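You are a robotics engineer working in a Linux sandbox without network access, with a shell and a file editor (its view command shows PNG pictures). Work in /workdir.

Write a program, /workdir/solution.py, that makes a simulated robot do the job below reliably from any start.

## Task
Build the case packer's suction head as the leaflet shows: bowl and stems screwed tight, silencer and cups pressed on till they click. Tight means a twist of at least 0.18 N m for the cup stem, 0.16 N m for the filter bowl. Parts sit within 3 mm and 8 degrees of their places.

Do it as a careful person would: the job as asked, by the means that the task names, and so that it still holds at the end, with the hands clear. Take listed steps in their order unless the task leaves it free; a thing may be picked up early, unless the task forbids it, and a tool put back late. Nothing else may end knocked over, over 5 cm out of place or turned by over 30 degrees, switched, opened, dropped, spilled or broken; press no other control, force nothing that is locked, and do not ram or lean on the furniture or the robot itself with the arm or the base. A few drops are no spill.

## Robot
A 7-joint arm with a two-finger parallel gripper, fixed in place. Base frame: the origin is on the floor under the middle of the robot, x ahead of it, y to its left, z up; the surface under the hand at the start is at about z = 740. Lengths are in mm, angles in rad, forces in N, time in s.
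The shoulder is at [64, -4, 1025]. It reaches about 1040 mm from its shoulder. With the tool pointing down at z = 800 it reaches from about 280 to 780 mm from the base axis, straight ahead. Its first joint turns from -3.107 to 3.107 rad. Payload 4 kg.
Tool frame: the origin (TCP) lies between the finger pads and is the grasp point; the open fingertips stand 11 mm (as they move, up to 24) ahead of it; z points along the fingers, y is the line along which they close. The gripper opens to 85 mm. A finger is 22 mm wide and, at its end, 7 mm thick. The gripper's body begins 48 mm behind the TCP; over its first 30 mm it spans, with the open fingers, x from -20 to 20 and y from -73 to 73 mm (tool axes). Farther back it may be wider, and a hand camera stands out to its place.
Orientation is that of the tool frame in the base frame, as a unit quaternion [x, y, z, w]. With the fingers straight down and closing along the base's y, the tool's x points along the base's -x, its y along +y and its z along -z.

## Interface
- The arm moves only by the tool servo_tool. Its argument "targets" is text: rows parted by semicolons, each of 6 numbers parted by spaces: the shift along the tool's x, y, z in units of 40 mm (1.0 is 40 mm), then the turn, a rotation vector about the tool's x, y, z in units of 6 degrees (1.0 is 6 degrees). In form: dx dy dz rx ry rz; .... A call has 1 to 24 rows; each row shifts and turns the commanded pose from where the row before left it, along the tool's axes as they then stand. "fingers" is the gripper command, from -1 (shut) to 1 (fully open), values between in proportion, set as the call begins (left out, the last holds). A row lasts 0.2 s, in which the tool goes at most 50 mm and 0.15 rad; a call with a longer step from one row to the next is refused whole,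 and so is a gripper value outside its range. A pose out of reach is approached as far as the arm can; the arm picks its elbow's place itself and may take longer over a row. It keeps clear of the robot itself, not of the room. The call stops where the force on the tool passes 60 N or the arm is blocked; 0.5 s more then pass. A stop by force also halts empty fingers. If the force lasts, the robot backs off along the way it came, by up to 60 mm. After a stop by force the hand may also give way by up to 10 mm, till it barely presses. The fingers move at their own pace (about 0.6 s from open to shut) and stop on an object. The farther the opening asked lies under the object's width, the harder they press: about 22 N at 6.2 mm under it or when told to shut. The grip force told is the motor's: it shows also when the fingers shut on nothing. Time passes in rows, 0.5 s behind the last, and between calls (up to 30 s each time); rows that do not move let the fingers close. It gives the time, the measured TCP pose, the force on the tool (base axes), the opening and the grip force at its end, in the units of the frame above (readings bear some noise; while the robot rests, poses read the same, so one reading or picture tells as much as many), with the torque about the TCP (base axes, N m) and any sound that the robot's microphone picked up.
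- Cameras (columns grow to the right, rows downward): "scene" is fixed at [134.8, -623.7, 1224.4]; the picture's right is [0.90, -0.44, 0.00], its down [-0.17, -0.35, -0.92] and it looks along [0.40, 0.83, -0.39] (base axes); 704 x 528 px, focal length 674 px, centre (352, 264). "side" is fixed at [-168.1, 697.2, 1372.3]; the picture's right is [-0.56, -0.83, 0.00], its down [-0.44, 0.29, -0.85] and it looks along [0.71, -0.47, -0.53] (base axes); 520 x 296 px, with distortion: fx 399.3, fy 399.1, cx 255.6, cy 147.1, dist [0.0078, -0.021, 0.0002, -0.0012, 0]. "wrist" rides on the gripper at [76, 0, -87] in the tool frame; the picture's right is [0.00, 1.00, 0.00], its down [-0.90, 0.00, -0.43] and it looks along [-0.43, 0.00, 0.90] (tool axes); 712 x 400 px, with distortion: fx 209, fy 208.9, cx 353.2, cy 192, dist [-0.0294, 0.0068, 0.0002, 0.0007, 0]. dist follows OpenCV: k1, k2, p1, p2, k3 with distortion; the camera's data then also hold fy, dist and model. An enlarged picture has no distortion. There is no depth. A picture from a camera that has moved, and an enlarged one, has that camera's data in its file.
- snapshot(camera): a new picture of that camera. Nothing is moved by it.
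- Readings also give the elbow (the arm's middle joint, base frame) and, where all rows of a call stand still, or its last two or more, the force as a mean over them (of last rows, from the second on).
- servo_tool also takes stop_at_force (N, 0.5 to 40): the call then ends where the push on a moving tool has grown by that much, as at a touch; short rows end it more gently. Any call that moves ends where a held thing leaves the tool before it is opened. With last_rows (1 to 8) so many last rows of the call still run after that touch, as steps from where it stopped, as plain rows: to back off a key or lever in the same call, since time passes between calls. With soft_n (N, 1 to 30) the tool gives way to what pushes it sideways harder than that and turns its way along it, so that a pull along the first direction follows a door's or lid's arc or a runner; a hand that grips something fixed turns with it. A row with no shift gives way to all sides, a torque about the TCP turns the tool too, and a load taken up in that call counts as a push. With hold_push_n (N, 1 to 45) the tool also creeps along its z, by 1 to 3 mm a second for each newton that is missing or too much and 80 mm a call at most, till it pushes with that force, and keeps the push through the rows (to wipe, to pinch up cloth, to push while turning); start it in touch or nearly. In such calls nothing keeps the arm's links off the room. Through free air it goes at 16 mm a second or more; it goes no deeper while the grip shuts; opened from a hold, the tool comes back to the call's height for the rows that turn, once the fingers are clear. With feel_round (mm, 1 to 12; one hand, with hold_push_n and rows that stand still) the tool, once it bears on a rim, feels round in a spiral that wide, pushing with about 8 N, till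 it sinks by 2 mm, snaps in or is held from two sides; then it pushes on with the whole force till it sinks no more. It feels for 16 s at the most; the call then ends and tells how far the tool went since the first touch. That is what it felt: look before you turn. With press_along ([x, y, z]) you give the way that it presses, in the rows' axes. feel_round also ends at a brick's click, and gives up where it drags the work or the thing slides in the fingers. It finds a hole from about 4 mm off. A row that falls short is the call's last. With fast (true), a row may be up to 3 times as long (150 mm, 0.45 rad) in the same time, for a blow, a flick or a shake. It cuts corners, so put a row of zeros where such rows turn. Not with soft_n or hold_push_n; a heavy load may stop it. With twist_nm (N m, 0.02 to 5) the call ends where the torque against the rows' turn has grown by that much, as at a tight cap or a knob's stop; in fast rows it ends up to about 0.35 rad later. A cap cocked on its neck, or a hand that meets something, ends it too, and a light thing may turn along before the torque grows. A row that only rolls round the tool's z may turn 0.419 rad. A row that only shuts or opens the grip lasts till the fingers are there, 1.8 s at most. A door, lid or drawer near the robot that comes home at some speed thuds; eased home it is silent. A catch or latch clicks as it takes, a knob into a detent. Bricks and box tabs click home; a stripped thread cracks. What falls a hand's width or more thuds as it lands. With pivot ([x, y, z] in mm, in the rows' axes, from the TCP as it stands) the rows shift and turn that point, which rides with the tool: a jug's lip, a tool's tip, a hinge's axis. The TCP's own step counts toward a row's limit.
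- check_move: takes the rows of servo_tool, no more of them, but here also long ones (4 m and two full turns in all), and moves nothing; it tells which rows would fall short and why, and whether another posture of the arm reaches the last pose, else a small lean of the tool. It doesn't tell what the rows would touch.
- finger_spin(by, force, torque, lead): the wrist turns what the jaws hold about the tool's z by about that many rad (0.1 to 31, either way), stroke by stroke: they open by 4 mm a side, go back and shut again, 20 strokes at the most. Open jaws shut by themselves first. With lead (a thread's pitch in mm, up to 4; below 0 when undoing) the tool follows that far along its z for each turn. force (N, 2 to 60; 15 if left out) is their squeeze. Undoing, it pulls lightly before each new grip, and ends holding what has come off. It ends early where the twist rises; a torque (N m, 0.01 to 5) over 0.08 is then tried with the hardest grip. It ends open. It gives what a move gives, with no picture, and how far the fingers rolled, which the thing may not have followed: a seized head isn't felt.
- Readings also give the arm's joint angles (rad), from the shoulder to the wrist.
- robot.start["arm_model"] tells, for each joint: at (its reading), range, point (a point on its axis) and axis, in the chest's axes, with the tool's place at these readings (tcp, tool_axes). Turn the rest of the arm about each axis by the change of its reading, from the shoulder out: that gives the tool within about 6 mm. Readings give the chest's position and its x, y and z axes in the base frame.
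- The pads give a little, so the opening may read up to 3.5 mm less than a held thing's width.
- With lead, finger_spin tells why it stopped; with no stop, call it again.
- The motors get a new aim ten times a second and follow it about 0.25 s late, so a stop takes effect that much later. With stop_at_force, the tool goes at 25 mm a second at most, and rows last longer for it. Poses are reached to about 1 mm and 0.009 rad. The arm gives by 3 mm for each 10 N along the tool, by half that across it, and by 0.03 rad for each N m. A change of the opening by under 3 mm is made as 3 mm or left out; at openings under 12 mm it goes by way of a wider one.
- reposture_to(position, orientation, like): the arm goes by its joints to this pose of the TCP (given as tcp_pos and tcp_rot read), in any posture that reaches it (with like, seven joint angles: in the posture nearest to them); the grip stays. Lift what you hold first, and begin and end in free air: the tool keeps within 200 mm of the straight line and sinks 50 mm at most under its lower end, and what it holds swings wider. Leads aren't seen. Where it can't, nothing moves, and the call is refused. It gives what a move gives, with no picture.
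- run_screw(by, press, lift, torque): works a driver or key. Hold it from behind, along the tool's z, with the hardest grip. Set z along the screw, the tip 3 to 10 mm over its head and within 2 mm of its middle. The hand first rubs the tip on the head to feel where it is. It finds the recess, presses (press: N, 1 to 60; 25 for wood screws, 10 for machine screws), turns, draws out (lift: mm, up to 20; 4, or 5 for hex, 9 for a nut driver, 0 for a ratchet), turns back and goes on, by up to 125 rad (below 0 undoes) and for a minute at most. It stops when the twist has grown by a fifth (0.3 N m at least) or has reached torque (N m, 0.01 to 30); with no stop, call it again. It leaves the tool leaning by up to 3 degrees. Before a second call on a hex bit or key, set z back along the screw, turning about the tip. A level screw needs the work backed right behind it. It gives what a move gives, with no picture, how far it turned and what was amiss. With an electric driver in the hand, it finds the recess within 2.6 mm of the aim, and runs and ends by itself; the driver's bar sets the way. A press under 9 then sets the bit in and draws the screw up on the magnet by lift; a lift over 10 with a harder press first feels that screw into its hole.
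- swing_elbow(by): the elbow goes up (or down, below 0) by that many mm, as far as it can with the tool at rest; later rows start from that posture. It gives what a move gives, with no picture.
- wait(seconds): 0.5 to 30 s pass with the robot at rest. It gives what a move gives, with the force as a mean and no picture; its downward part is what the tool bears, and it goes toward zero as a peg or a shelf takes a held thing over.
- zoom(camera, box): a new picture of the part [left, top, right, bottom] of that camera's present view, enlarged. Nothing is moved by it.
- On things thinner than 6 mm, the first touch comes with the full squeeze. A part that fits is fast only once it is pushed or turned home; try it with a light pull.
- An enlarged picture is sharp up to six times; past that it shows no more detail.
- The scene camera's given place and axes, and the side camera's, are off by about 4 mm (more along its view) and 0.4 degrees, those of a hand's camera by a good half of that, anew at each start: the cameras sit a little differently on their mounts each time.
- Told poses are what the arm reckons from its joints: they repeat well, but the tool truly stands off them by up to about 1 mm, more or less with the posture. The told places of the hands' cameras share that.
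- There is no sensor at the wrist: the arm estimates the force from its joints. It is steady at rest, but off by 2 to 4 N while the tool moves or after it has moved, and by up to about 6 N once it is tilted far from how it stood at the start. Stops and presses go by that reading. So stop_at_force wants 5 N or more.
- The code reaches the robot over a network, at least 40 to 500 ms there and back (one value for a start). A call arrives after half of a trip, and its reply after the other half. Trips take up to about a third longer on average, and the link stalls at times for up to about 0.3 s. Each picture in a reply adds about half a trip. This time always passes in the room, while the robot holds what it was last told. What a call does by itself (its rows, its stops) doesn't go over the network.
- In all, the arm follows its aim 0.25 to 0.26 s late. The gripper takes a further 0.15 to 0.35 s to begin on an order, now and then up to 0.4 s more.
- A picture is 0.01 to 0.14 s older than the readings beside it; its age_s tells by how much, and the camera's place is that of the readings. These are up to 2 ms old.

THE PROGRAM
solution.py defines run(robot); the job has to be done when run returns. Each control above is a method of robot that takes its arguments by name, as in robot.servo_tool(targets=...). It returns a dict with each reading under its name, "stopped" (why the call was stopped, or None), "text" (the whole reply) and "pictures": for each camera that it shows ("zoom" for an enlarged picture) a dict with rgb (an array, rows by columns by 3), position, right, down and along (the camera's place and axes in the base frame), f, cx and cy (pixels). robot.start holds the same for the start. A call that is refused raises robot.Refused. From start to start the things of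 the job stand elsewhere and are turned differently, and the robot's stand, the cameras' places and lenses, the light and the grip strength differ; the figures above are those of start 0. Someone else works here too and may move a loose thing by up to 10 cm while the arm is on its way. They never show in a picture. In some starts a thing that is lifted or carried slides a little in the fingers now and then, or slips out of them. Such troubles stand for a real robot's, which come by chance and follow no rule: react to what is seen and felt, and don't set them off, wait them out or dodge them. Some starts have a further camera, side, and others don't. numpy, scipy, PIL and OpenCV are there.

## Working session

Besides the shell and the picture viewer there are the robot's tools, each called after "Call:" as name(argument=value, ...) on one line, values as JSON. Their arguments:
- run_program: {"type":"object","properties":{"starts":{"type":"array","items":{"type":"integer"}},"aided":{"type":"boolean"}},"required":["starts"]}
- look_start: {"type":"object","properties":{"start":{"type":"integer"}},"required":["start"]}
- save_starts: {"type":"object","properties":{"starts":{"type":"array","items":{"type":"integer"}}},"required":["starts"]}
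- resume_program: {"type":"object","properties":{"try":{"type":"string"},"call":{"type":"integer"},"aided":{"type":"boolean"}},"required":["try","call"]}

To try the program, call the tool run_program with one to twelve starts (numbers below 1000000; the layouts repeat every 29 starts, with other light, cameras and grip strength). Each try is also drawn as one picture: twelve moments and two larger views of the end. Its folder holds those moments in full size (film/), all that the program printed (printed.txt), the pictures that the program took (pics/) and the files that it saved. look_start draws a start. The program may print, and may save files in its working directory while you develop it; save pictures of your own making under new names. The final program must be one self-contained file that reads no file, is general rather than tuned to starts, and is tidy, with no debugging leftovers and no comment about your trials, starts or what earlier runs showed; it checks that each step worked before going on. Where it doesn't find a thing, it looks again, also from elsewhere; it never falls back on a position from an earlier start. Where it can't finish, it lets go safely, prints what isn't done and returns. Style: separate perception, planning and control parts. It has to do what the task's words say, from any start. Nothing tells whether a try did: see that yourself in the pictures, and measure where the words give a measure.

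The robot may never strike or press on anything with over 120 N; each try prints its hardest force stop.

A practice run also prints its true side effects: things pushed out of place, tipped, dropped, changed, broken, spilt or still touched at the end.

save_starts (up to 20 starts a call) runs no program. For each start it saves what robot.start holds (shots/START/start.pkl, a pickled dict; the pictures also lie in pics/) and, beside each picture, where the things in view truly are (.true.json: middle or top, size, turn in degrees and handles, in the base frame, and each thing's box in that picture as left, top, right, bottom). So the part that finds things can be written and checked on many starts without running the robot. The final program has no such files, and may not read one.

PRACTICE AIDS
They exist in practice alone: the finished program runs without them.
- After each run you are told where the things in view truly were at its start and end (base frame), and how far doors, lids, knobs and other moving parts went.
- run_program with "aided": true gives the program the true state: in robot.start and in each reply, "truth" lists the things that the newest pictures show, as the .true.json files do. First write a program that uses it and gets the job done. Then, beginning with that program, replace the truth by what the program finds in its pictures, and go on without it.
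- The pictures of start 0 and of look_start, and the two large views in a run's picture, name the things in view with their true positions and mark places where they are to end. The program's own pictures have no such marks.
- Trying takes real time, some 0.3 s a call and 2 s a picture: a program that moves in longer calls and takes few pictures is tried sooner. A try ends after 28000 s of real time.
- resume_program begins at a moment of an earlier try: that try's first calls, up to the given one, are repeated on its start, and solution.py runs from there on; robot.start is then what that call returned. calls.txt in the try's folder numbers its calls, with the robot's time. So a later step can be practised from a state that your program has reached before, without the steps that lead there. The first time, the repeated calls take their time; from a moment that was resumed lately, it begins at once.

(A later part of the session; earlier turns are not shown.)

```bash
cd /workdir; cat dev/src/a_geom.py dev/src/b_model.py dev/src/c_view.py dev/src/d_edges.py
```

```text
"""Builds the case packer's suction head: filter, bowl, silencer, rings, stems, strainers, cups.

Lengths are in mm, angles in rad, forces in N; positions are in the robot's base frame.
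"""
from dataclasses import dataclass, replace
from functools import cached_property, lru_cache

import cv2
import numpy as np
from scipy.optimize import least_squares
from scipy.spatial.transform import Rotation

cv2.setNumThreads(1)
cv2.ipp.setUseIPP(False)

# ======================================================================================
# Geometry
# ======================================================================================

UP = np.array([0.0, 0.0, 1.0])
STILL = np.zeros(3)


def dot(a, b):
    return np.einsum("...i,...i->...", a, b)


def norm(v):
    return np.sqrt(dot(v, v))


def unit(v):
    return v / np.maximum(norm(v), 1e-12)[..., None]


def wrap(angle):
    return (angle + np.pi) % (2 * np.pi) - np.pi


def heading(yaw):
    return np.array([np.cos(yaw), np.sin(yaw), 0.0])


def rot(vector):
    return cv2.Rodrigues(np.asarray(vector, float))[0]


def rot_y(angle):
    return rot([0.0, angle, 0.0])


def rot_z(angle):
    return rot([0.0, 0.0, angle])


def across(axis):
    """Two unit vectors, as rows, at right angles to the axis and to each other."""
    x, y, z = axis
    yaw = np.arctan2(y, x)
    cos, sin = np.cos(yaw), np.sin(yaw)
    return np.array([[sin, -cos, 0.0], [z * cos, z * sin, -np.hypot(x, y)]])


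@lru_cache(maxsize=None)
def unit_circle(samples):
    turn = np.linspace(0, 2 * np.pi, samples, endpoint=False)
    return np.stack([np.cos(turn), np.sin(turn)], 1)


@dataclass(eq=False)
class Pose:
    """A tool pose whose fingers close along a level line.

    The camera stands opposite heading(yaw). With tilt > 0 the fingers lean toward
    heading(yaw) and the camera is on the low side.
    """
    p: np.ndarray
    yaw: float
    tilt: float = 0.0

    @cached_property
    def R(self):
        return rot_z(self.yaw) @ rot_y(np.pi - self.tilt)

    def shifted(self, by):
        return Pose(self.p + by, self.yaw, self.tilt)

    def at_height(self, z):
        return self.shifted((z - self.p[2]) * UP)

    def backed(self, distance):
        return self.shifted(-distance * self.R[:, 2])


# ======================================================================================
# What is known beforehand: the kit, the plate, the hand and the arm
# ======================================================================================

TABLE_Z = 740.0
PLATE_Z = 788.0
PLATE_HALF = np.array([111.6, 65.5])
PLATE_THICK = 14.0
FOOT_HALF = np.array([135.0, 42.0])
STUDS = ((88.0, 43.0), (88.0, -43.0), (-88.0, 43.0), (-88.0, -43.0))
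POST = (28.0, 0.0)
NIPPLE = (-36.0, 0.0)
LEAFLET_HALF_WIDTH = 210.0
LEAFLET_HEIGHT = 265.0
LEAFLET_LEAN = 0.48


@dataclass(frozen=True, eq=False)
class Kind:
    """A solid of revolution, standing as it is to be mounted."""
    name: str
    profile: tuple              # (height, radius) from foot to top
    colours: tuple              # (up to height, colour)
    rims: tuple = ()            # (height, radius) of other circles that show: bore mouths and seams
    count: int = 1
    reversible: bool = False    # both ends alike
    rolls_on: tuple = None      # heights of the two circles it lies on, if they differ

    @property
    def length(self):
        return self.profile[-1][0]

    @cached_property
    def radius(self):
        return max(r for _, r in self.profile)

    def radius_at(self, height):
        heights, radii = np.array(self.profile).T
        return np.interp(height, heights + 1e-6 * np.arange(len(heights)), radii, -9.0, -9.0)


ELEMENT = Kind("filter element", ((0, 11.6), (0.5, 12), (35.5, 12), (36, 11.6)), ((36, "pale"),),
               rims=((1, 5.5), (35, 5.5)), reversible=True)
BOWL = Kind("filter bowl", ((0, 23.7), (14, 23.7), (14, 22.6), (45, 22.5), (50.2, 18.6)),
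            ((14, "dark"), (50.2, "clear")), rims=((14, 19.7),))
SILENCER = Kind("silencer", ((0, 8.3), (0.7, 9), (36.6, 9), (38, 7.7)),
                ((14, "dark"), (32, "pale"), (38, "dark")), rims=((13.8, 9), (32.1, 9)))
RING = Kind("spacer ring", ((0, 11.5), (0.5, 12), (7.5, 12), (8, 11.5)), ((8, "red"),),
            rims=((0.6, 5.3), (7.4, 5.3)), count=4, reversible=True)
STEM = Kind("cup stem", ((0, 12.3), (0.7, 13), (15, 13), (16, 12), (16, 7.5), (31, 7.5), (32, 12.1), (36, 12.1),
                         (36, 9), (49.3, 9), (50, 8.3)), ((50, "brass"),),
            rims=((42.8, 9), (49.5, 6.4)), count=4, rolls_on=(15, 36))
STRAINER = Kind("dust strainer", ((0, 4.9), (1.3, 6), (17.7, 6), (19, 4.9)), ((19, "grey"),),
                count=4, reversible=True)
CUP = Kind("suction cup", ((0, 13), (12, 13), (20, 19), (25.7, 13.4), (38.2, 20), (39, 20)), ((39, "blue"),),
           count=4, rolls_on=(20, 39))
KIT = (ELEMENT, BOWL, SILENCER, RING, STEM, STRAINER, CUP)

STUD = Kind("stud", ((0, 5), (17, 5), (18, 4)), ((18, "grey"),))
COLLAR = Kind("collar", ((0, 18.2), (8, 18.2)), ((8, "grey"),), ((8, 14.7),))
PIN = Kind("post", ((0, 5), (19, 5), (20, 4)), ((20, "grey"),))
HEX_NIPPLE = Kind("nipple", ((0, 8), (5, 8), (5, 4), (19, 4), (20, 3)), ((20, "grey"),))


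@dataclass(eq=False)
class Part:
    """A solid of revolution in the room; its axis points from foot to top."""
    kind: Kind
    middle: np.ndarray
    axis: np.ndarray

    @staticmethod
    def standing(kind, foot):
        return Part(kind, np.asarray(foot, float) + UP * kind.length / 2, UP)

    @staticmethod
    def lying(kind, xy, yaw, level):
        """The part on its side, its top toward heading(yaw)."""
        low, high = kind.rolls_on or (1e-3, kind.length - 1e-3)
        r_low, r_high = (kind.radius_at(np.array([h - 0.01, h + 0.01])).max() if kind.rolls_on
                         else kind.radius for h in (low, high))
        rise = np.arctan2(r_high - r_low, high - low)
        z = level + r_low * np.cos(rise) + (kind.length / 2 - low) * np.sin(rise)
        return Part(kind, np.array([xy[0], xy[1], z]), np.cos(rise) * heading(yaw) + np.sin(rise) * UP)

    @property
    def foot(self):
        return self.at(0.0)

    @property
    def yaw(self):
        return np.arctan2(self.axis[1], self.axis[0])

    @property
    def lies(self):
        return abs(self.axis[2]) < 0.7

    @property
    def upright(self):
        return self.axis[2] > 0.7

    @property
    def bottom(self):
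        heights, radii = np.array(self.kind.profile).T
        return np.min(self.foot[2] + heights * self.axis[2] - radii * norm(self.axis[:2]))

    def at(self, height):
        return self.middle + (height - self.kind.length / 2) * self.axis

    def shifted(self, by):
        return Part(self.kind, self.middle + by, self.axis)

    def turned(self, vector):
        return Part(self.kind, self.middle, rot(vector) @ self.axis)

    def into(self, pose):
        """The part in the frame of the tool at that pose."""
        return Part(self.kind, pose.R.T @ (self.middle - pose.p), pose.R.T @ self.axis)

    def out_of(self, pose):
        """The part, given in the tool's frame, in the room."""
        return Part(self.kind, pose.p + pose.R @ self.middle, pose.R @ self.axis)

    def local(self, points):
        """Height along the axis and distance from it."""
        offset = points - self.foot
        height = offset @ self.axis
        return height, np.sqrt(np.maximum(dot(offset, offset) - height ** 2, 0.0))

    def contains(self, points, skin=0.0):
        height, radius = self.local(points)
        return radius < np.minimum(self.kind.radius_at(height - skin), self.kind.radius_at(height + skin)) - skin

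    def distance(self, points):
        """Signed distance to the cylinder that encloses the part."""
        height, radius = self.local(points)
        half = self.kind.length / 2
        return box_distance(np.stack([np.abs(height - half) - half, radius - self.kind.radius], -1))

    def circles(self, nodes, samples):
        """Points of the circles (height, radius), as [circle, sample, xyz]."""
        heights, radii = np.array(nodes, float).T[:, :, None, None]
        return self.foot + heights * self.axis + radii * (unit_circle(samples) @ across(self.axis))


def box_distance(excess):
    """Signed distance to a box, from how far each coordinate lies beyond the half size."""
    return norm(np.maximum(excess, 0.0)) + np.minimum(np.maximum.reduce(np.moveaxis(excess, -1, 0).copy()), 0.0)


@dataclass(eq=False)
class Box:
    middle: np.ndarray
    R: np.ndarray
    half: np.ndarray

    @staticmethod
    def level(xy, yaw, half, low, high):
        return Box(np.array([xy[0], xy[1], (low + high) / 2]), rot_z(yaw), np.array([*half, (high - low) / 2]))

    def distance(self, points):
        return box_distance(np.abs((points - self.middle) @ self.R) - self.half)

    def corners(self, margin=0.0):
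        signs = np.array([(x, y, z) for x in (-1, 1) for y in (-1, 1) for z in (-1, 1)])
        return self.middle + (signs * (self.half + margin)) @ self.R.T

    def out_of(self, pose):
        return Box(pose.p + pose.R @ self.middle, pose.R @ self.R, self.half)

    def surface(self, spacing):
        grids = [np.linspace(-h, h, int(np.ceil(2 * h / spacing)) + 1) for h in self.half]
        points = np.stack(np.meshgrid(*grids), -1).reshape(-1, 3)
        return self.middle + points[(np.abs(points) > self.half - 1e-6).any(1)] @ self.R.T


@dataclass(eq=False)
class Plate:
    """The manifold plate; heading(yaw) points to the end that has the collar."""
    xy: np.ndarray
    yaw: float

    def point(self, xy, height=0.0):
        return np.array([*self.xy, PLATE_Z + height]) + rot_z(self.yaw) @ np.array([*xy, 0.0])

    def covers(self, point, margin=0.0):
        return (np.abs(rot_z(-self.yaw)[:2, :2] @ (point[:2] - self.xy)) < PLATE_HALF + margin).all()

    @cached_property
    def slab(self):
        return Box.level(self.xy, self.yaw, PLATE_HALF + 0.5, PLATE_Z - PLATE_THICK, PLATE_Z)

    @cached_property
    def boxes(self):
        return [self.slab, Box.level(self.xy, self.yaw, FOOT_HALF, TABLE_Z, TABLE_Z + 9),
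                Box.level(self.xy, self.yaw, (85.0, FOOT_HALF[1]), TABLE_Z, PLATE_Z)]

    @cached_property
    def fittings(self):
        return [Part.standing(kind, self.point(xy)) for kind, xy in
                [(STUD, stud) for stud in STUDS] + [(COLLAR, POST), (PIN, POST), (HEX_NIPPLE, NIPPLE)]]


CAMERA_IN_TOOL = np.array([76.0, 0.0, -87.0])
PAD_HALF = 11.0
WIDE_OPEN = 85.0


def fingertip(opening):
    """How far the fingertips stand ahead of the TCP."""
    return np.sqrt(57.15 ** 2 - (opening / 2 - 5.7) ** 2) - 32.7


def span_box(x, y, z):
    low, high = np.array([x, y, z], float).T
    return Box((low + high) / 2, np.eye(3), np.abs(high - low) / 2)


def link_box(start, end, half_width, radius):
    """The box round a link between two pins (y, z)."""
    start, end = np.array([0.0, *start]), np.array([0.0, *end])
    along, x = unit(end - start), heading(0.0)
    return Box((start + end) / 2, np.stack([x, np.cross(along, x), along], 1),
               np.array([half_width, radius, norm(end - start) / 2 + radius]))


def finger_boxes(opening):
    """The palm, the fingers and their links in the tool's frame."""
    tip, half = fingertip(opening), opening / 2
    boxes = [span_box((-19, 19), (-22, 22), (-96, -48)), span_box((-20, 20), (-43, 43), (-96, -66))]
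    for side in (-1, 1):
        joint, knuckle = (side * (half + 7.5), tip - 44.5), (side * (half + 25.5), tip - 51)
        crank = (side * (55 + 7 * opening / WIDE_OPEN), -64 - 23 * opening / WIDE_OPEN)
        boxes += [span_box((-PAD_HALF, PAD_HALF), (side * half, side * (half + 7.5)), (tip - 38, tip)),
                  span_box((-7.5, 7.5), (side * half, side * (half + 13.5)), (tip - 42, tip - 5)),
                  link_box(joint, knuckle, 13.5, 6.5), link_box(knuckle, crank, 13.5, 6.5),
                  link_box(joint, (side * 13.2, -77.5), 19.5, 6.5)]
    return boxes


BODY_BOXES = [span_box((-38, 38), (-40, 40), (-145, -96)),
              span_box((-62, -38), (-18, 18), (-124, -78)),
              span_box((38, 98), (-22, 22), (-130, -78)),
              span_box((38, 84), (-46, 46), (-180, -143)),
              span_box((-44, 44), (-44, 44), (-355, -145))]

SHOULDER = np.array([60.0, 0.0, 1024.6])
UPPER_ARM, FOREARM, WRIST_TO_TCP = 420.8, 314.4, 309.5
WRIST_RANGE = (262.0, 724.0)
WRIST_BEND_LIMIT = 1.93


# ======================================================================================
# Perception
# ======================================================================================


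class View:
    """A picture of the wrist camera as a pinhole view, with the hand that stands in it."""

    def __init__(self, picture, pose, opening, mount=np.zeros(6)):
        self.K = np.array([[picture["f"], 0, picture["cx"]],
                           [0, picture.get("fy", picture["f"]), picture["cy"]], [0, 0, 1.0]])
        self.rgb = np.asarray(picture["rgb"], np.uint8)
        self.valid = np.ones(self.rgb.shape[:2], bool)
        if picture.get("dist") is not None:
            self.rgb, covered = (cv2.undistort(image, self.K, np.array(picture["dist"], float))
                                 for image in (self.rgb, 255 * self.valid.view(np.uint8)))
            self.valid = covered == 255
        self.told = (np.array(picture["position"], float),
                     np.stack([picture[axis] for axis in ("right", "down", "along")], 1).astype(float))
        self.pose, self.opening = pose, opening
        self.size = np.array(self.rgb.shape[1::-1])
        self.tone = cv2.GaussianBlur(np.sqrt(self.rgb.astype(np.float32)), (0, 0), 0.8)
        self.remount(mount)

    def remount(self, mount):
        """Corrects the told camera by a shift (mm) and a turn (mrad) in its own axes."""
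        origin, axes = self.told
        self.origin, self.axes = origin + axes @ mount[:3], axes @ rot(mount[3:] / 1000)

    def project(self, points):
        local = (points - self.origin) @ self.axes
        return local[..., :2] / np.maximum(local[..., 2:], 3.0) * self.K[[0, 1], [0, 1]] + self.K[:2, 2]

    def rays(self, pixels):
        flat = (np.asarray(pixels, float) - self.K[:2, 2]) / self.K[[0, 1], [0, 1]]
        return np.concatenate([flat, np.ones_like(flat[..., :1])], -1) @ self.axes.T

    def on_level(self, pixels, z):
        rays = self.rays(pixels)
        return self.origin + rays * (z - self.origin[2]) / np.minimum(rays[..., 2:], -1e-3)

    def scale(self, point):
        """Pixels per mm at that point."""
        return self.K[0, 0] / max((point - self.origin) @ self.axes[:, 2], 3.0)

    def inside(self, pixels, border=2):
        within = (pixels >= border) & (pixels < self.size - 1 - border)
        return within[..., 0] & within[..., 1]

    def fill(self, mask, points, value=1, corner=(0, 0)):
        """Paints the convex hull of the points."""
        pixels = np.clip(self.project(points) - corner, -2e4, 2e4).astype(np.float32)
        cv2.fillConvexPoly(mask, np.round(cv2.convexHull(pixels) * 16).astype(np.int32), value, cv2.LINE_8, 4)

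    def hidden(self, things=(), margin=0.5):
        """Mask of what the hand and these boxes or parts cover."""
        mask = np.zeros(self.size[::-1], np.uint8)
        for box in finger_boxes(self.opening):
            self.fill(mask, box.out_of(self.pose).corners(margin))
        for thing in things:
            if isinstance(thing, Box):
                self.fill(mask, thing.corners(margin))
            else:
                grown = [(h + margin * np.sign(h - 0.1), r + margin) for h, r in thing.kind.profile]
                circles = thing.circles(grown, 24)
                for pair in zip(circles, circles[1:]):
                    self.fill(mask, np.vstack(pair))
        return mask > 0

    def lookup(self, image, pixels, smooth=True):
        pixels = np.asarray(pixels, np.float32)
        flat = pixels.reshape(-1, pixels.shape[-2], 2)
        values = cv2.remap(image, flat, None, cv2.INTER_LINEAR if smooth else cv2.INTER_NEAREST,
                           borderMode=cv2.BORDER_REPLICATE)
        return values.reshape(pixels.shape[:-1] + image.shape[2:])


def outline(part, view):
    """Points and tangents of the part's silhouette, creases and rims that face the camera."""
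    kind = part.kind
    nodes = kind.profile + kind.rims
    points = part.circles(nodes, 56).reshape(-1, 3)
    tangents = unit(np.cross(part.axis, points - part.middle))
    creases = sharp_nodes(kind)
    marked = np.repeat([node in creases or node in kind.rims for node in nodes], 56)
    eye_height, eye_radius = part.local(view.origin)
    open_to_view = np.repeat([node in kind.rims and node[1] < kind.radius_at(node[0]) - 1
                              and (eye_height > kind.length if node[0] > 3 else eye_height < 0) for node in nodes], 56)
    toward = unit(view.origin - part.at(eye_height))
    sideways = np.cross(part.axis, toward)
    limbs = []
    for (h0, r0), (h1, r1) in zip(kind.profile, kind.profile[1:]):
        slope = (r1 - r0) / max(h1 - h0, 1e-6)
        cosine = (r0 + slope * (eye_height - h0)) / max(eye_radius, 1e-6)
        if h1 - h0 > 2 and abs(cosine) < 1:
            for side in (-1, 1):
                radial = cosine * toward + side * np.sqrt(1 - cosine ** 2) * sideways
                limbs += [(part.at(h) + (r0 + slope * (h - h0)) * radial, unit(part.axis + slope * radial))
                          for h in np.arange(h0 + 0.8, h1 - 0.5, 1.3)]
    if limbs:
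        limb_points, limb_tangents = np.array(limbs).transpose(1, 0, 2)
        points, tangents = np.vstack([points, limb_points]), np.vstack([tangents, limb_tangents])
        marked, open_to_view = (np.pad(flags, (0, len(limbs))) for flags in (marked, open_to_view))
    steps = np.geomspace(0.6, 70, 40)[:, None]
    rays = unit(view.origin - points)[:, None]
    seen = ~part.contains(points[:, None] + steps * rays, 0.05).any(1) | open_to_view
    silhouette = ~part.contains(points[:, None] - steps * rays, 0.05).any(1)
    keep = seen & (silhouette | marked)
    return points[keep], tangents[keep], silhouette[keep]


def sharp_nodes(kind):
    """The profile's nodes at which the surface bends outward by much."""
    nodes = np.array([(0, 0), *kind.profile, (kind.length, 0)], float)
    direction = np.arctan2(*np.diff(nodes, axis=0).T)
    return [node for node, bend in zip(kind.profile, np.diff(direction)) if bend > 1.0]


class Edges:
    """Strength of a view's edges across given directions, from 0 to 1."""

    def __init__(self, view, blur=0.0):
        self.view = view
        tone = cv2.GaussianBlur(view.tone, (0, 0), blur) if blur > 0.3 else view.tone
        gx, gy = (cv2.Sobel(tone, cv2.CV_32F, *order) / 8 for order in ((1, 0), (0, 1)))
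        self.tensor = np.dstack([dot(gx, gx), dot(gx, gy), dot(gy, gy)])
        grain = np.sqrt(np.median(self.tensor[::3, ::3, 0] + self.tensor[::3, ::3, 2]))
        self.middling = 2 * grain + 0.12 / np.hypot(1.0, blur / 1.3)

    def gradient(self, pixels, normals):
        xx, xy, yy = np.moveaxis(self.view.lookup(self.tensor, pixels), -1, 0)
        nx, ny = np.moveaxis(normals, -1, 0)
        over = np.maximum(xx * nx * nx + 2 * xy * nx * ny + yy * ny * ny, 0.0)
        return np.maximum(np.sqrt(over) - np.sqrt(np.maximum(xx + yy - over, 0.0)), 0.0)

    def strength(self, pixels, normals):
        gradient = self.gradient(pixels, normals)
        return gradient / (gradient + self.middling)

    def nearest(self, pixels, normals, reach):
        """Offset along each normal of the best edge within reach, and its strength."""
        offsets = np.arange(-np.ceil(reach) - 1, np.ceil(reach) + 1.1, 0.5)
        profile = self.gradient(pixels[:, None] + offsets[:, None] * normals[:, None], normals[:, None])
        left, mid, right = profile[:, :-2], profile[:, 1:-1], profile[:, 2:]
        peaks = np.where((mid >= left) & (mid > right), mid / (mid + self.middling), 0.0)
        best = np.arange(len(pixels)), np.argmax(peaks * np.exp(-0.5 * (offsets[1:-1] / reach) ** 2), 1)
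        curvature = np.minimum(left[best] - 2 * mid[best] + right[best], -1e-6)
        return offsets[1:-1][best[1]] + 0.25 * np.clip((left[best] - right[best]) / curvature, -2, 2), peaks[best]


def image_normals(view, points, tangents):
    pixels = view.project(points)
    along = unit(view.project(points + 0.05 * tangents) - pixels)
    return pixels, np.stack([-along[:, 1], along[:, 0]], 1)


def in_sight(view, pixels, hidden):
    return view.inside(pixels, 4) & (view.lookup(hidden.view(np.uint8), pixels, False) == 0)


@dataclass
class Fit:
    part: Part
    match: float        # share of the outline in sight that lies on edges of the picture
    seen: float         # share of the outline that is in sight


def fit_part(view, part, freedoms, hidden):
    """Moves the part till its outline lies on the picture's edges.

    Each freedom is (shift, turn, span): the motion for one unit, which should move the outline by
    about a millimetre, and how many units are searched either way.
    """
    shifts, turns, spans = (np.array(column, float) for column in zip(*freedoms))
    scale = view.scale(part.middle)

    def moved(points, amounts):
        return part.middle + amounts @ shifts + (points - part.middle) @ rot(amounts @ turns).T

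    def visible():
        points, tangents, silhouette = outline(part, view)
        pixels, normals = image_normals(view, points, tangents)
        keep = in_sight(view, pixels, hidden)
        return points[keep], pixels[keep], normals[keep], np.where(silhouette, 1.0, 0.6)[keep], keep.mean()

    for step, reach in ((max(spans.max() / 9, 0.6), spans), (0.5, np.minimum(spans, 2.0))):
        points, pixels, normals, weights, seen = visible()
        if len(points) < 20:
            return Fit(part, 0.0, seen)
        thin = slice(None, None, len(points) // 120 + 1)
        motion = np.stack([view.project(moved(points[thin], one)) - pixels[thin] for one in np.eye(len(spans))])
        grid = np.stack(np.meshgrid(*[step * np.arange(-(r // step), r // step + 1) for r in reach]), -1)
        grid = grid.reshape(-1, len(spans))
        strength = Edges(view, 0.4 * step * scale).strength(
            pixels[thin] + np.tensordot(grid, motion, 1), normals[thin])
        score = strength @ weights[thin] / weights[thin].sum() - 0.03 * ((grid / spans) ** 2).sum(1)
        best = grid[np.argmax(score)]
        part = part.shifted(best @ shifts).turned(best @ turns)
    edges = Edges(view)
    for reach in (0.7, 0.4, 0.3):
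        points, pixels, normals, weights, seen = visible()
        if len(points) < 20:
            return Fit(part, 0.0, seen)
        offsets, strength = edges.nearest(pixels, normals, max(reach * scale, 1.5))
        motion = np.stack([((view.project(moved(points, 0.1 * one)) - pixels) * normals).sum(1) / 0.1
                           for one in np.eye(len(spans))], 1)
        trust = weights * strength ** 2 / scale
        best = least_squares(lambda x: np.r_[trust * (motion @ x - offsets), 0.15 * x], np.zeros(len(spans)),
                             loss="soft_l1", f_scale=0.08).x
        part = part.shifted(best @ shifts).turned(best @ turns)
    on_edge = (strength > 0.4) & (np.abs(motion @ best - offsets) < max(0.4 * scale, 1.2))
    return Fit(part, on_edge @ weights / weights.sum(), seen)


def fit_resting(view, part, span, hidden):
    """Refines the place of a part that rests on a level surface."""
    freedoms = [(heading(0.0), STILL, span), (heading(np.pi / 2), STILL, span)]
    if part.lies:
        freedoms.append((STILL, UP / 20, 0.8 * span))
    return fit_part(view, part, freedoms, hidden)


def fit_held(view, part):
    """Refines the place of a part between the pads, and sees whether it has slid or swung."""
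    x, y, z = view.pose.R.T
    hidden = view.hidden(margin=0.3)
    steady = fit_part(view, part, [(x, STILL, 5.0), (y, STILL, 2.0)], hidden)
    start = steady.part if steady.match > 0.7 else part
    slid = fit_part(view, start, [(x, STILL, 8.0), (z, STILL, 8.0), (STILL, y / 20, 8.0), (y, STILL, 0.4)], hidden)
    differs = norm(slid.part.foot - steady.part.foot) > 1.5
    return slid if slid.match > steady.match + (0.0 if differs else 0.1) else steady


def fit_standing(view, part, hidden, span=4.0):
    """Refines the place and the height of a part that stands upright."""
    return fit_part(view, part, [(axis, STILL, span) for axis in np.eye(3)], hidden)
```

```bash
cd /workdir; cat dev/src/e_detect.py dev/src/f_room.py
```

```text
def ramp(value, low, high):
    return np.clip((value - low) / (high - low), 0.0, 1.0)


def local_median(image, gain, window):
    coded = np.clip(image * gain + 128.5, 0, 255).astype(np.uint8)
    return (cv2.medianBlur(coded, window).astype(np.float32) - 128) / gain


class Colours:
    """How much each pixel looks like the table or like one of the kit's colours, from 0 to 1."""

    def __init__(self, view):
        r, g, b = cv2.split(np.log(cv2.GaussianBlur(view.rgb.astype(np.float32), (0, 0), 0.7) + 4))
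        warm, cool, light = r - (g + b) / 2, b - g, g
        hand, fingers = view.hidden(margin=2.5) | ~view.valid, view.hidden(margin=-3.0) & view.valid
        neutral = np.median(warm[fingers]), np.median(cool[fingers])
        tinted = ~hand & (warm < neutral[0] - 0.14) & (np.abs(cool - neutral[1]) < 0.22)
        warm, cool, light = (x - np.median(x[tinted] if tinted.any() else x) for x in (warm, cool, light))
        plain = (np.abs(warm) < 0.27) & (np.abs(cool) < 0.14) & ~hand
        self.table = (1 - ramp(warm, 0.12, 0.2)) * plain
        window = min(2 * int(45 * view.scale(view.on_level(view.size / 2, TABLE_Z))) + 1, 151)
        warm, cool, light = (x - local_median(x * plain, gain, window)
                             for x, gain in ((warm, 200), (cool, 200), (light, 70)))
        red = ramp(warm, 0.55, 0.85) * ramp(cool, -0.5, -0.3)
        brass = ramp(-cool, 0.25, 0.42) * (1 - red)
        blue = ramp(cool, 0.15, 0.3) * ramp(-warm, 0.05, 0.25)
        uncoloured = 1 - np.maximum.reduce([red, brass, blue])
        grey = ramp(warm, 0.08, 0.2) * uncoloured
        self.share = {
            "red": red, "brass": brass, "blue": blue, "grey": grey,
            "pale": grey * ramp(light, -0.5, -0.1),
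            "dark": np.maximum(ramp(-light, 0.8, 1.2), grey * ramp(-light, 0.2, 0.6)) * uncoloured,
            "clear": ramp(warm, 0.05, 0.13) * (1 - ramp(warm, 0.35, 0.55)) * (1 - 0.4 * ramp(light, 0.2, 0.5)) * uncoloured}
        self.something = np.maximum.reduce(list(self.share.values()))
        self.hand = hand


@dataclass
class Sighting:
    part: Part
    quality: float      # mean evidence over the part's silhouette, up to 1
    gain: float         # summed evidence
    patch: np.ndarray   # the silhouette
    window: tuple       # where the patch lies in the padded picture


FAMILIES = (("red", (RING,)), ("brass", (STEM,)), ("blue", (CUP,)),
            ("something", (BOWL, ELEMENT, SILENCER, STRAINER)))
PADDING = 100


@lru_cache(maxsize=None)
def templates(kind):
    """The ways a part can rest at level 0: the part, how much its evidence counts, its colour bands."""
    standing = Part.standing(kind, np.zeros(3))
    usually_lies = kind in (STEM, SILENCER)
    poses = [(standing, 0.92 if usually_lies else 1.0)]
    if not kind.reversible:
        poses.append((Part(kind, standing.middle, -UP), 0.85))
    poses += [(Part.lying(kind, (0.0, 0.0), yaw, 0.0), 1.0 if usually_lies else 0.85)
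              for yaw in np.arange(0, np.pi if kind.reversible else 2 * np.pi, np.pi / 9)]
    limits = [top for top, _ in kind.colours]
    nodes = sorted(list(kind.profile) + [(h, float(kind.radius_at(h))) for h in limits[:-1]
                                         if h not in dict(kind.profile)], key=lambda node: node[0])
    slices = [(i, 1 + int(np.searchsorted(limits, (nodes[i][0] + nodes[i + 1][0]) / 2)))
              for i in range(len(nodes) - 1) if nodes[i + 1][0] > nodes[i][0]]
    return [(part, weight, part.circles(nodes, 14) - part.middle, slices) for part, weight in poses]


def best_sighting(view, evidence, kinds, blob, level):
    """The part and pose that explain most of what is left of a blob."""
    left, top, width, height = blob
    centre = np.array([left + width // 2, top + height // 2])
    ray, best = view.rays(centre), None
    for kind in kinds:
        for rest, weight, circles, slices in templates(kind):
            z = level + rest.middle[2]
            pixels = view.project(view.origin + ray * (z - view.origin[2]) / ray[2] + circles) - centre
            reach = int(np.abs(pixels).max()) + 5
            if reach > PADDING:
                continue
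            pixels = ((pixels + reach) * 16).astype(np.int32)
            patch = np.zeros((2 * reach + 1,) * 2, np.uint8)
            for i, band in slices if rest.axis @ ray < 0 else slices[::-1]:
                cv2.fillConvexPoly(patch, cv2.convexHull(pixels[i:i + 2].reshape(-1, 2)), band, cv2.LINE_8, 4)
            row, column = top - reach + PADDING, left - reach + PADDING
            window = np.s_[row:row + height + 2 * reach, column:column + width + 2 * reach]
            gain = sum(cv2.matchTemplate(evidence[colour][window], (patch == i + 1).astype(np.float32), cv2.TM_CCORR)
                       for i, (_, colour) in enumerate(kind.colours))
            _, peak, _, (du, dv) = cv2.minMaxLoc(gain)
            if best is None or peak * weight > best.gain:
                best = Sighting(replace(rest, middle=view.on_level((left + du, top + dv), z)),
                                peak / np.count_nonzero(patch), peak * weight, patch > 0,
                                np.s_[row + dv:row + dv + len(patch), column + du:column + du + len(patch)])
    return best


def detect(view, colours, hidden, level=TABLE_Z):
    """The parts that a wide view shows at rest on that level, outside the hidden pixels."""
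    def padded(image, value):
        return np.pad(image.astype(np.float32), PADDING, constant_values=value)

    blind, unexplained = padded(hidden, 1.0), padded(np.where(hidden, 0.0, colours.something), 0.0)
    evidence = {name: padded(np.where(hidden, -0.1, 1.3 * share + 0.7 * colours.something - 1), -0.1)
                for name, share in colours.share.items()}
    left_over, found = unexplained[PADDING:-PADDING, PADDING:-PADDING], []
    for family, kinds in FAMILIES:
        share = colours.share.get(family, colours.something)
        _, labels, stats, _ = cv2.connectedComponentsWithStats((np.minimum(share, left_over) > 0.5).astype(np.uint8))
        for label, (left, top, width, height, _) in enumerate(stats[1:], 1):
            spot = view.on_level((left + width / 2, top + height / 2), level)
            box = np.s_[top:top + height, left:left + width]
            for _ in range(4 if well_seen(view, spot) else 0):
                area = np.count_nonzero((labels[box] == label) & (left_over[box] > 0.5)) / view.scale(spot) ** 2
                likely = [kind for kind in kinds if 1.2 * kind.radius ** 2 < area < 14000]
                sighting = best_sighting(view, evidence, likely, (left, top, width, height), level)
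                if sighting is None or sighting.quality < 0.25:
                    break
                near, around = (cv2.dilate(sighting.patch.view(np.uint8), np.ones((size, size), np.uint8)) > 0
                                for size in (5, 9))
                stands_out = family != "something" or unexplained[sighting.window][around & ~near].mean() < 0.4
                if stands_out and blind[sighting.window][sighting.patch].mean() < 0.3:
                    found.append(sighting)
                unexplained[sighting.window][near] = 0.0
                for image in evidence.values():
                    image[sighting.window][near] = np.minimum(image[sighting.window][near], -0.1)
    return found


def well_seen(view, point):
    """Whether the point is near and steep enough under the camera to tell parts by."""
    offset = point - view.origin
    return norm(offset[:2]) < min(-1.25 * offset[2], 430.0)


def merge_sightings(per_view, min_share=0.45):
    """The parts that most of the views that had their place in sight agree on."""
    pool = sorted(((s, view) for view, _, found in per_view for s in found), key=lambda e: -worth(*e))
    parts = []
    while pool:
        anchor = pool[0][0].part
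        near = [norm((s.part.middle - anchor.middle)[:2]) < max(anchor.kind.radius, 14) for s, _ in pool]
        group = [entry for entry, close in zip(pool, near) if close]
        pool = [entry for entry, close in zip(pool, near) if not close]
        alike = max(([e for e in group if same_rest(e[0].part, s.part)] for s, _ in group),
                    key=lambda entries: sum(worth(*e) for e in entries))
        part = replace(alike[0][0].part, middle=np.average([s.part.middle for s, _ in alike], 0,
                                                           [worth(*e) ** 2 for e in alike]))
        saw = {id(view) for _, view in group}
        missed = sum(id(view) not in saw and shows(view, hidden, part) for view, hidden, _ in per_view)
        if len(saw) >= min_share * (len(saw) + missed):
            parts.append((sum(worth(*e) for e in alike), part))
    return [part for _, part in sorted(parts, key=lambda entry: -entry[0])]


def worth(sighting, view):
    return sighting.quality * 400.0 / norm(sighting.part.middle - view.origin)


def same_rest(a, b):
    along = a.axis @ b.axis
    return a.kind is b.kind and (abs(along) if a.kind.reversible else along) > 0.8


def shows(view, hidden, part):
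    """Whether the whole part would be in plain sight."""
    kind = part.kind
    pixels = view.project(part.circles([(0, kind.radius), (kind.length, kind.radius)], 8).reshape(-1, 3))
    return well_seen(view, part.middle) and in_sight(view, pixels, hidden).all()


MAP_CELL = 4.0
MAP_X, MAP_Y = np.arange(160.0, 1160.0, MAP_CELL), np.arange(-920.0, 920.0, MAP_CELL)


def free_map(looks, z):
    """For cells at that height: 1 where a view sees the table through them, -1 where none does, 0 out of sight."""
    cells = np.stack([*np.meshgrid(MAP_X, MAP_Y, indexing="ij"), np.full((len(MAP_X), len(MAP_Y)), z)], -1)
    free, seen = np.zeros(cells.shape[:2]), np.zeros(cells.shape[:2], bool)
    for view, colours in looks:
        pixels = view.project(cells)
        offset = cells - view.origin
        usable = in_sight(view, pixels, colours.hand) & (norm(offset[..., :2]) < -1.7 * offset[..., 2])
        free = np.maximum(free, usable * view.lookup(colours.table.astype(np.float32), pixels))
        seen |= usable
    return ((2 * free - 1) * seen).astype(np.float32)


def best_placement(image, template, yaws, allowed):
    """Where and how turned a template, a function of its own (x, y), matches a map best."""
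    offsets = np.arange(-64, 65) * MAP_CELL
    grid = np.stack(np.meshgrid(offsets, offsets, indexing="ij"), -1)
    results = []
    for yaw in yaws:
        kernel = template(*np.moveaxis(grid @ rot_z(yaw)[:2, :2], -1, 0)).astype(np.float32)
        score = np.where(allowed, cv2.filter2D(image, -1, kernel, borderType=cv2.BORDER_CONSTANT), -np.inf)
        i, j = np.unravel_index(np.argmax(score), score.shape)
        results.append((score[i, j], yaw, np.array([MAP_X[i], MAP_Y[j]])))
    return max(results, key=lambda result: result[0])


def weighed(inside, outside):
    return (outside / outside.sum() - inside / inside.sum()) / 2


def find_plate(looks):
    """The plate to a few mm, either way round, or None."""
    def template(x, y):
        beyond = np.maximum(np.abs(x) - PLATE_HALF[0], np.abs(y) - PLATE_HALF[1])
        return weighed((beyond < 0) & (beyond > -24), (beyond > 0) & (beyond < 24))

    within_reach = np.hypot(MAP_X[:, None], MAP_Y) < 850
    score, yaw, xy = best_placement(free_map(looks, PLATE_Z), template, np.radians(np.arange(0, 180, 3)), within_reach)
    return Plate(xy, yaw) if score > 0.6 else None


def find_leaflet(ground, plate):
    """The leaning board and its stand as boxes."""
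    def template(x, y):
        beyond = np.maximum(-x, np.abs(y) - LEAFLET_HALF_WIDTH)
        return weighed((beyond < 0) & (x < 28), (beyond > 0) & (beyond < 28) & (x < 28))

    off_plate = np.hypot(MAP_X[:, None] - plate.xy[0], MAP_Y - plate.xy[1])
    score, yaw, xy = best_placement(ground, template, np.radians(np.arange(-50, 51, 1.5)),
                                    (off_plate > 100) & (off_plate < 450))
    if score < 0.5:
        return []
    foot, lean = np.array([*xy, TABLE_Z]), rot_z(yaw) @ rot_y(LEAFLET_LEAN)
    half = np.array([30.0, LEAFLET_HALF_WIDTH + 4, LEAFLET_HEIGHT / np.cos(LEAFLET_LEAN) / 2])
    return [Box(foot + lean @ (half * (1, 0, 1) - (3, 0, 0)), lean, half),
            Box.level(xy + 110 * heading(yaw)[:2], yaw, (110, half[1]), TABLE_Z, TABLE_Z + 12),
            Box.level(xy + 150 * heading(yaw)[:2], yaw, (70, half[1]), TABLE_Z, TABLE_Z + 160)]


def find_clutter(ground, known):
    """Boxes round whatever else is large and stands on the table, and the table's outline."""
    top = cv2.morphologyEx((ground > 0.5).astype(np.uint8), cv2.MORPH_OPEN, np.ones((7, 7), np.uint8))
    _, labels, stats, _ = cv2.connectedComponentsWithStats(top)
    hull = cv2.convexHull(cv2.findNonZero((labels == 1 + np.argmax(stats[1:, 4])).astype(np.uint8)))
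    taken = cv2.morphologyEx((ground < 0.5).astype(np.uint8), cv2.MORPH_CLOSE, np.ones((5, 5), np.uint8))
    over_table = cv2.dilate(cv2.fillConvexPoly(np.zeros_like(top), hull, 1), np.ones((19, 19), np.uint8))
    taken &= over_table & (ground != 0)
    cells = np.stack([*np.meshgrid(MAP_X, MAP_Y, indexing="ij"), np.full(ground.shape, TABLE_Z + 5)], -1)
    for box in known:
        taken &= box.distance(cells) > 45
    bulk = cv2.morphologyEx(taken, cv2.MORPH_OPEN, np.ones((19, 19), np.uint8), borderValue=0)
    count, labels = cv2.connectedComponents(bulk)
    boxes = []
    for label in range(1, count):
        region = (cv2.dilate((labels == label).astype(np.uint8), np.ones((17, 17), np.uint8)) & taken) > 0
        xy, size, degrees = cv2.minAreaRect(cells[region][:, :2].astype(np.float32))
        boxes.append(Box.level(xy, np.radians(degrees), np.divide(size, 2) + 5, TABLE_Z, TABLE_Z + 100))
    return boxes, np.ascontiguousarray(cells[hull[:, 0, 1], hull[:, 0, 0], :2], np.float32)


def plate_outline(plate, view, fittings):
    """Points and tangents of the fittings and of the plate's edges that stand against the table."""
    pieces = [outline(fitting, view)[:2] for fitting in fittings]
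    eye = rot_z(-plate.yaw) @ (view.origin - plate.point((0.0, 0.0)))
    for axis in (0, 1):
        for side in (-1, 1):
            if side * eye[axis] < PLATE_HALF[axis]:
                edge = np.full((70, 3), -0.6)
                edge[:, axis] = side * PLATE_HALF[axis]
                edge[:, 1 - axis] = np.linspace(-1, 1, 70) * (PLATE_HALF[1 - axis] - 4)
                pieces.append((plate.point((0.0, 0.0)) + edge @ rot_z(plate.yaw).T,
                               np.tile(rot_z(plate.yaw)[:, 1 - axis], (70, 1))))
    return (np.vstack(column) for column in zip(*pieces))


def adjust_plate(views, plate, fittings, reaches, mount=None, covered=()):
    """Fits the plate to the edges in the views and, if a mount is given, the camera's mount too.

    Returns the plate, the mount and the share of the plate's outline that lies on edges.
    """
    edges = [Edges(view) for view in views]
    hidden = [view.hidden(covered, 2.5) for view in views]
    state = np.r_[np.zeros(3), np.zeros(6) if mount is None else mount]
    stiffness = np.r_[0.05, 0.05, 0.05, np.full(6, 0.1 if mount is not None else 1e3)]
    base = plate.point((0.0, 0.0))

    def placed(points, x):
        return base + np.array([x[0], x[1], 0.0]) + (points - base) @ rot_z(x[2] / 100).T

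    def current(x):
        if mount is not None:
            for view in views:
                view.remount(x[3:])
        return Plate(plate.xy + x[:2], plate.yaw + x[2] / 100)

    def misses(x):
        current(x)
        return np.concatenate([dot(view.project(placed(points, x)) - targets, normals) * weights
                               for view, points, targets, normals, weights in marks])

    for reach in reaches:
        now, marks = current(state), []
        bare = [f for f in now.fittings if f.kind in fittings and reach < 2.5]
        for view, finder, mask in zip(views, edges, hidden):
            points, tangents = plate_outline(now, view, bare)
            pixels, normals = image_normals(view, points, tangents)
            keep = in_sight(view, pixels, mask)
            if keep.sum() >= 20:
                scale = view.scale(points[keep].mean(0))
                offsets, strength = finder.nearest(pixels[keep], normals[keep], max(reach * scale, 1.5))
                unmoved = base + (points[keep] - now.point((0.0, 0.0))) @ rot_z(state[2] / 100)
                marks.append((view, unmoved, pixels[keep] + offsets[:, None] * normals[keep], normals[keep],
                              (0.01 + strength ** 2) / scale))
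        if not marks:
            return plate, mount, 0.0
        state = least_squares(lambda x: np.r_[misses(x), stiffness * x], state, loss="soft_l1", f_scale=0.1).x
    weights = np.concatenate([mark[4] * mark[0].scale(base) for mark in marks])
    return current(state), state[3:], np.mean((weights > 0.16) & (np.abs(misses(state)) < 0.5 * weights))


def collar_end_first(views, plate):
    """The plate turned so that its collar is where the views show one."""
    def match(candidate):
        collar = Part.standing(COLLAR, candidate.point(POST))
        return sum(fit_resting(view, collar, 2.0, view.hidden()).match for view in views)

    return max((plate, Plate(plate.xy, plate.yaw + np.pi)), key=match)


def site_offset(view, room, below, held):
    """How far a view shows the parts at a site to be from where they are thought to be."""
    last = below[-1]
    if last.kind in (STEM, STRAINER):
        stem = next(part for part in below if part.kind is STEM)
        fit = fit_resting(view, stem, 2.0, view.hidden([held] + below[below.index(stem) + 1:], 1.0))
        offset, match = fit.part.middle - stem.middle, fit.match
    else:
        plate, _, match = adjust_plate([view], room.plate, (STUD, COLLAR, PIN), (1.2, 0.8, 0.6),
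                                       covered=[held] + room.mounted)
        site = rot_z(-room.plate.yaw) @ (last.foot - room.plate.point((0.0, 0.0)))
        offset = plate.point(site[:2]) - room.plate.point(site[:2])
    return offset if match > 0.5 and norm(offset) < 2.0 else STILL
```

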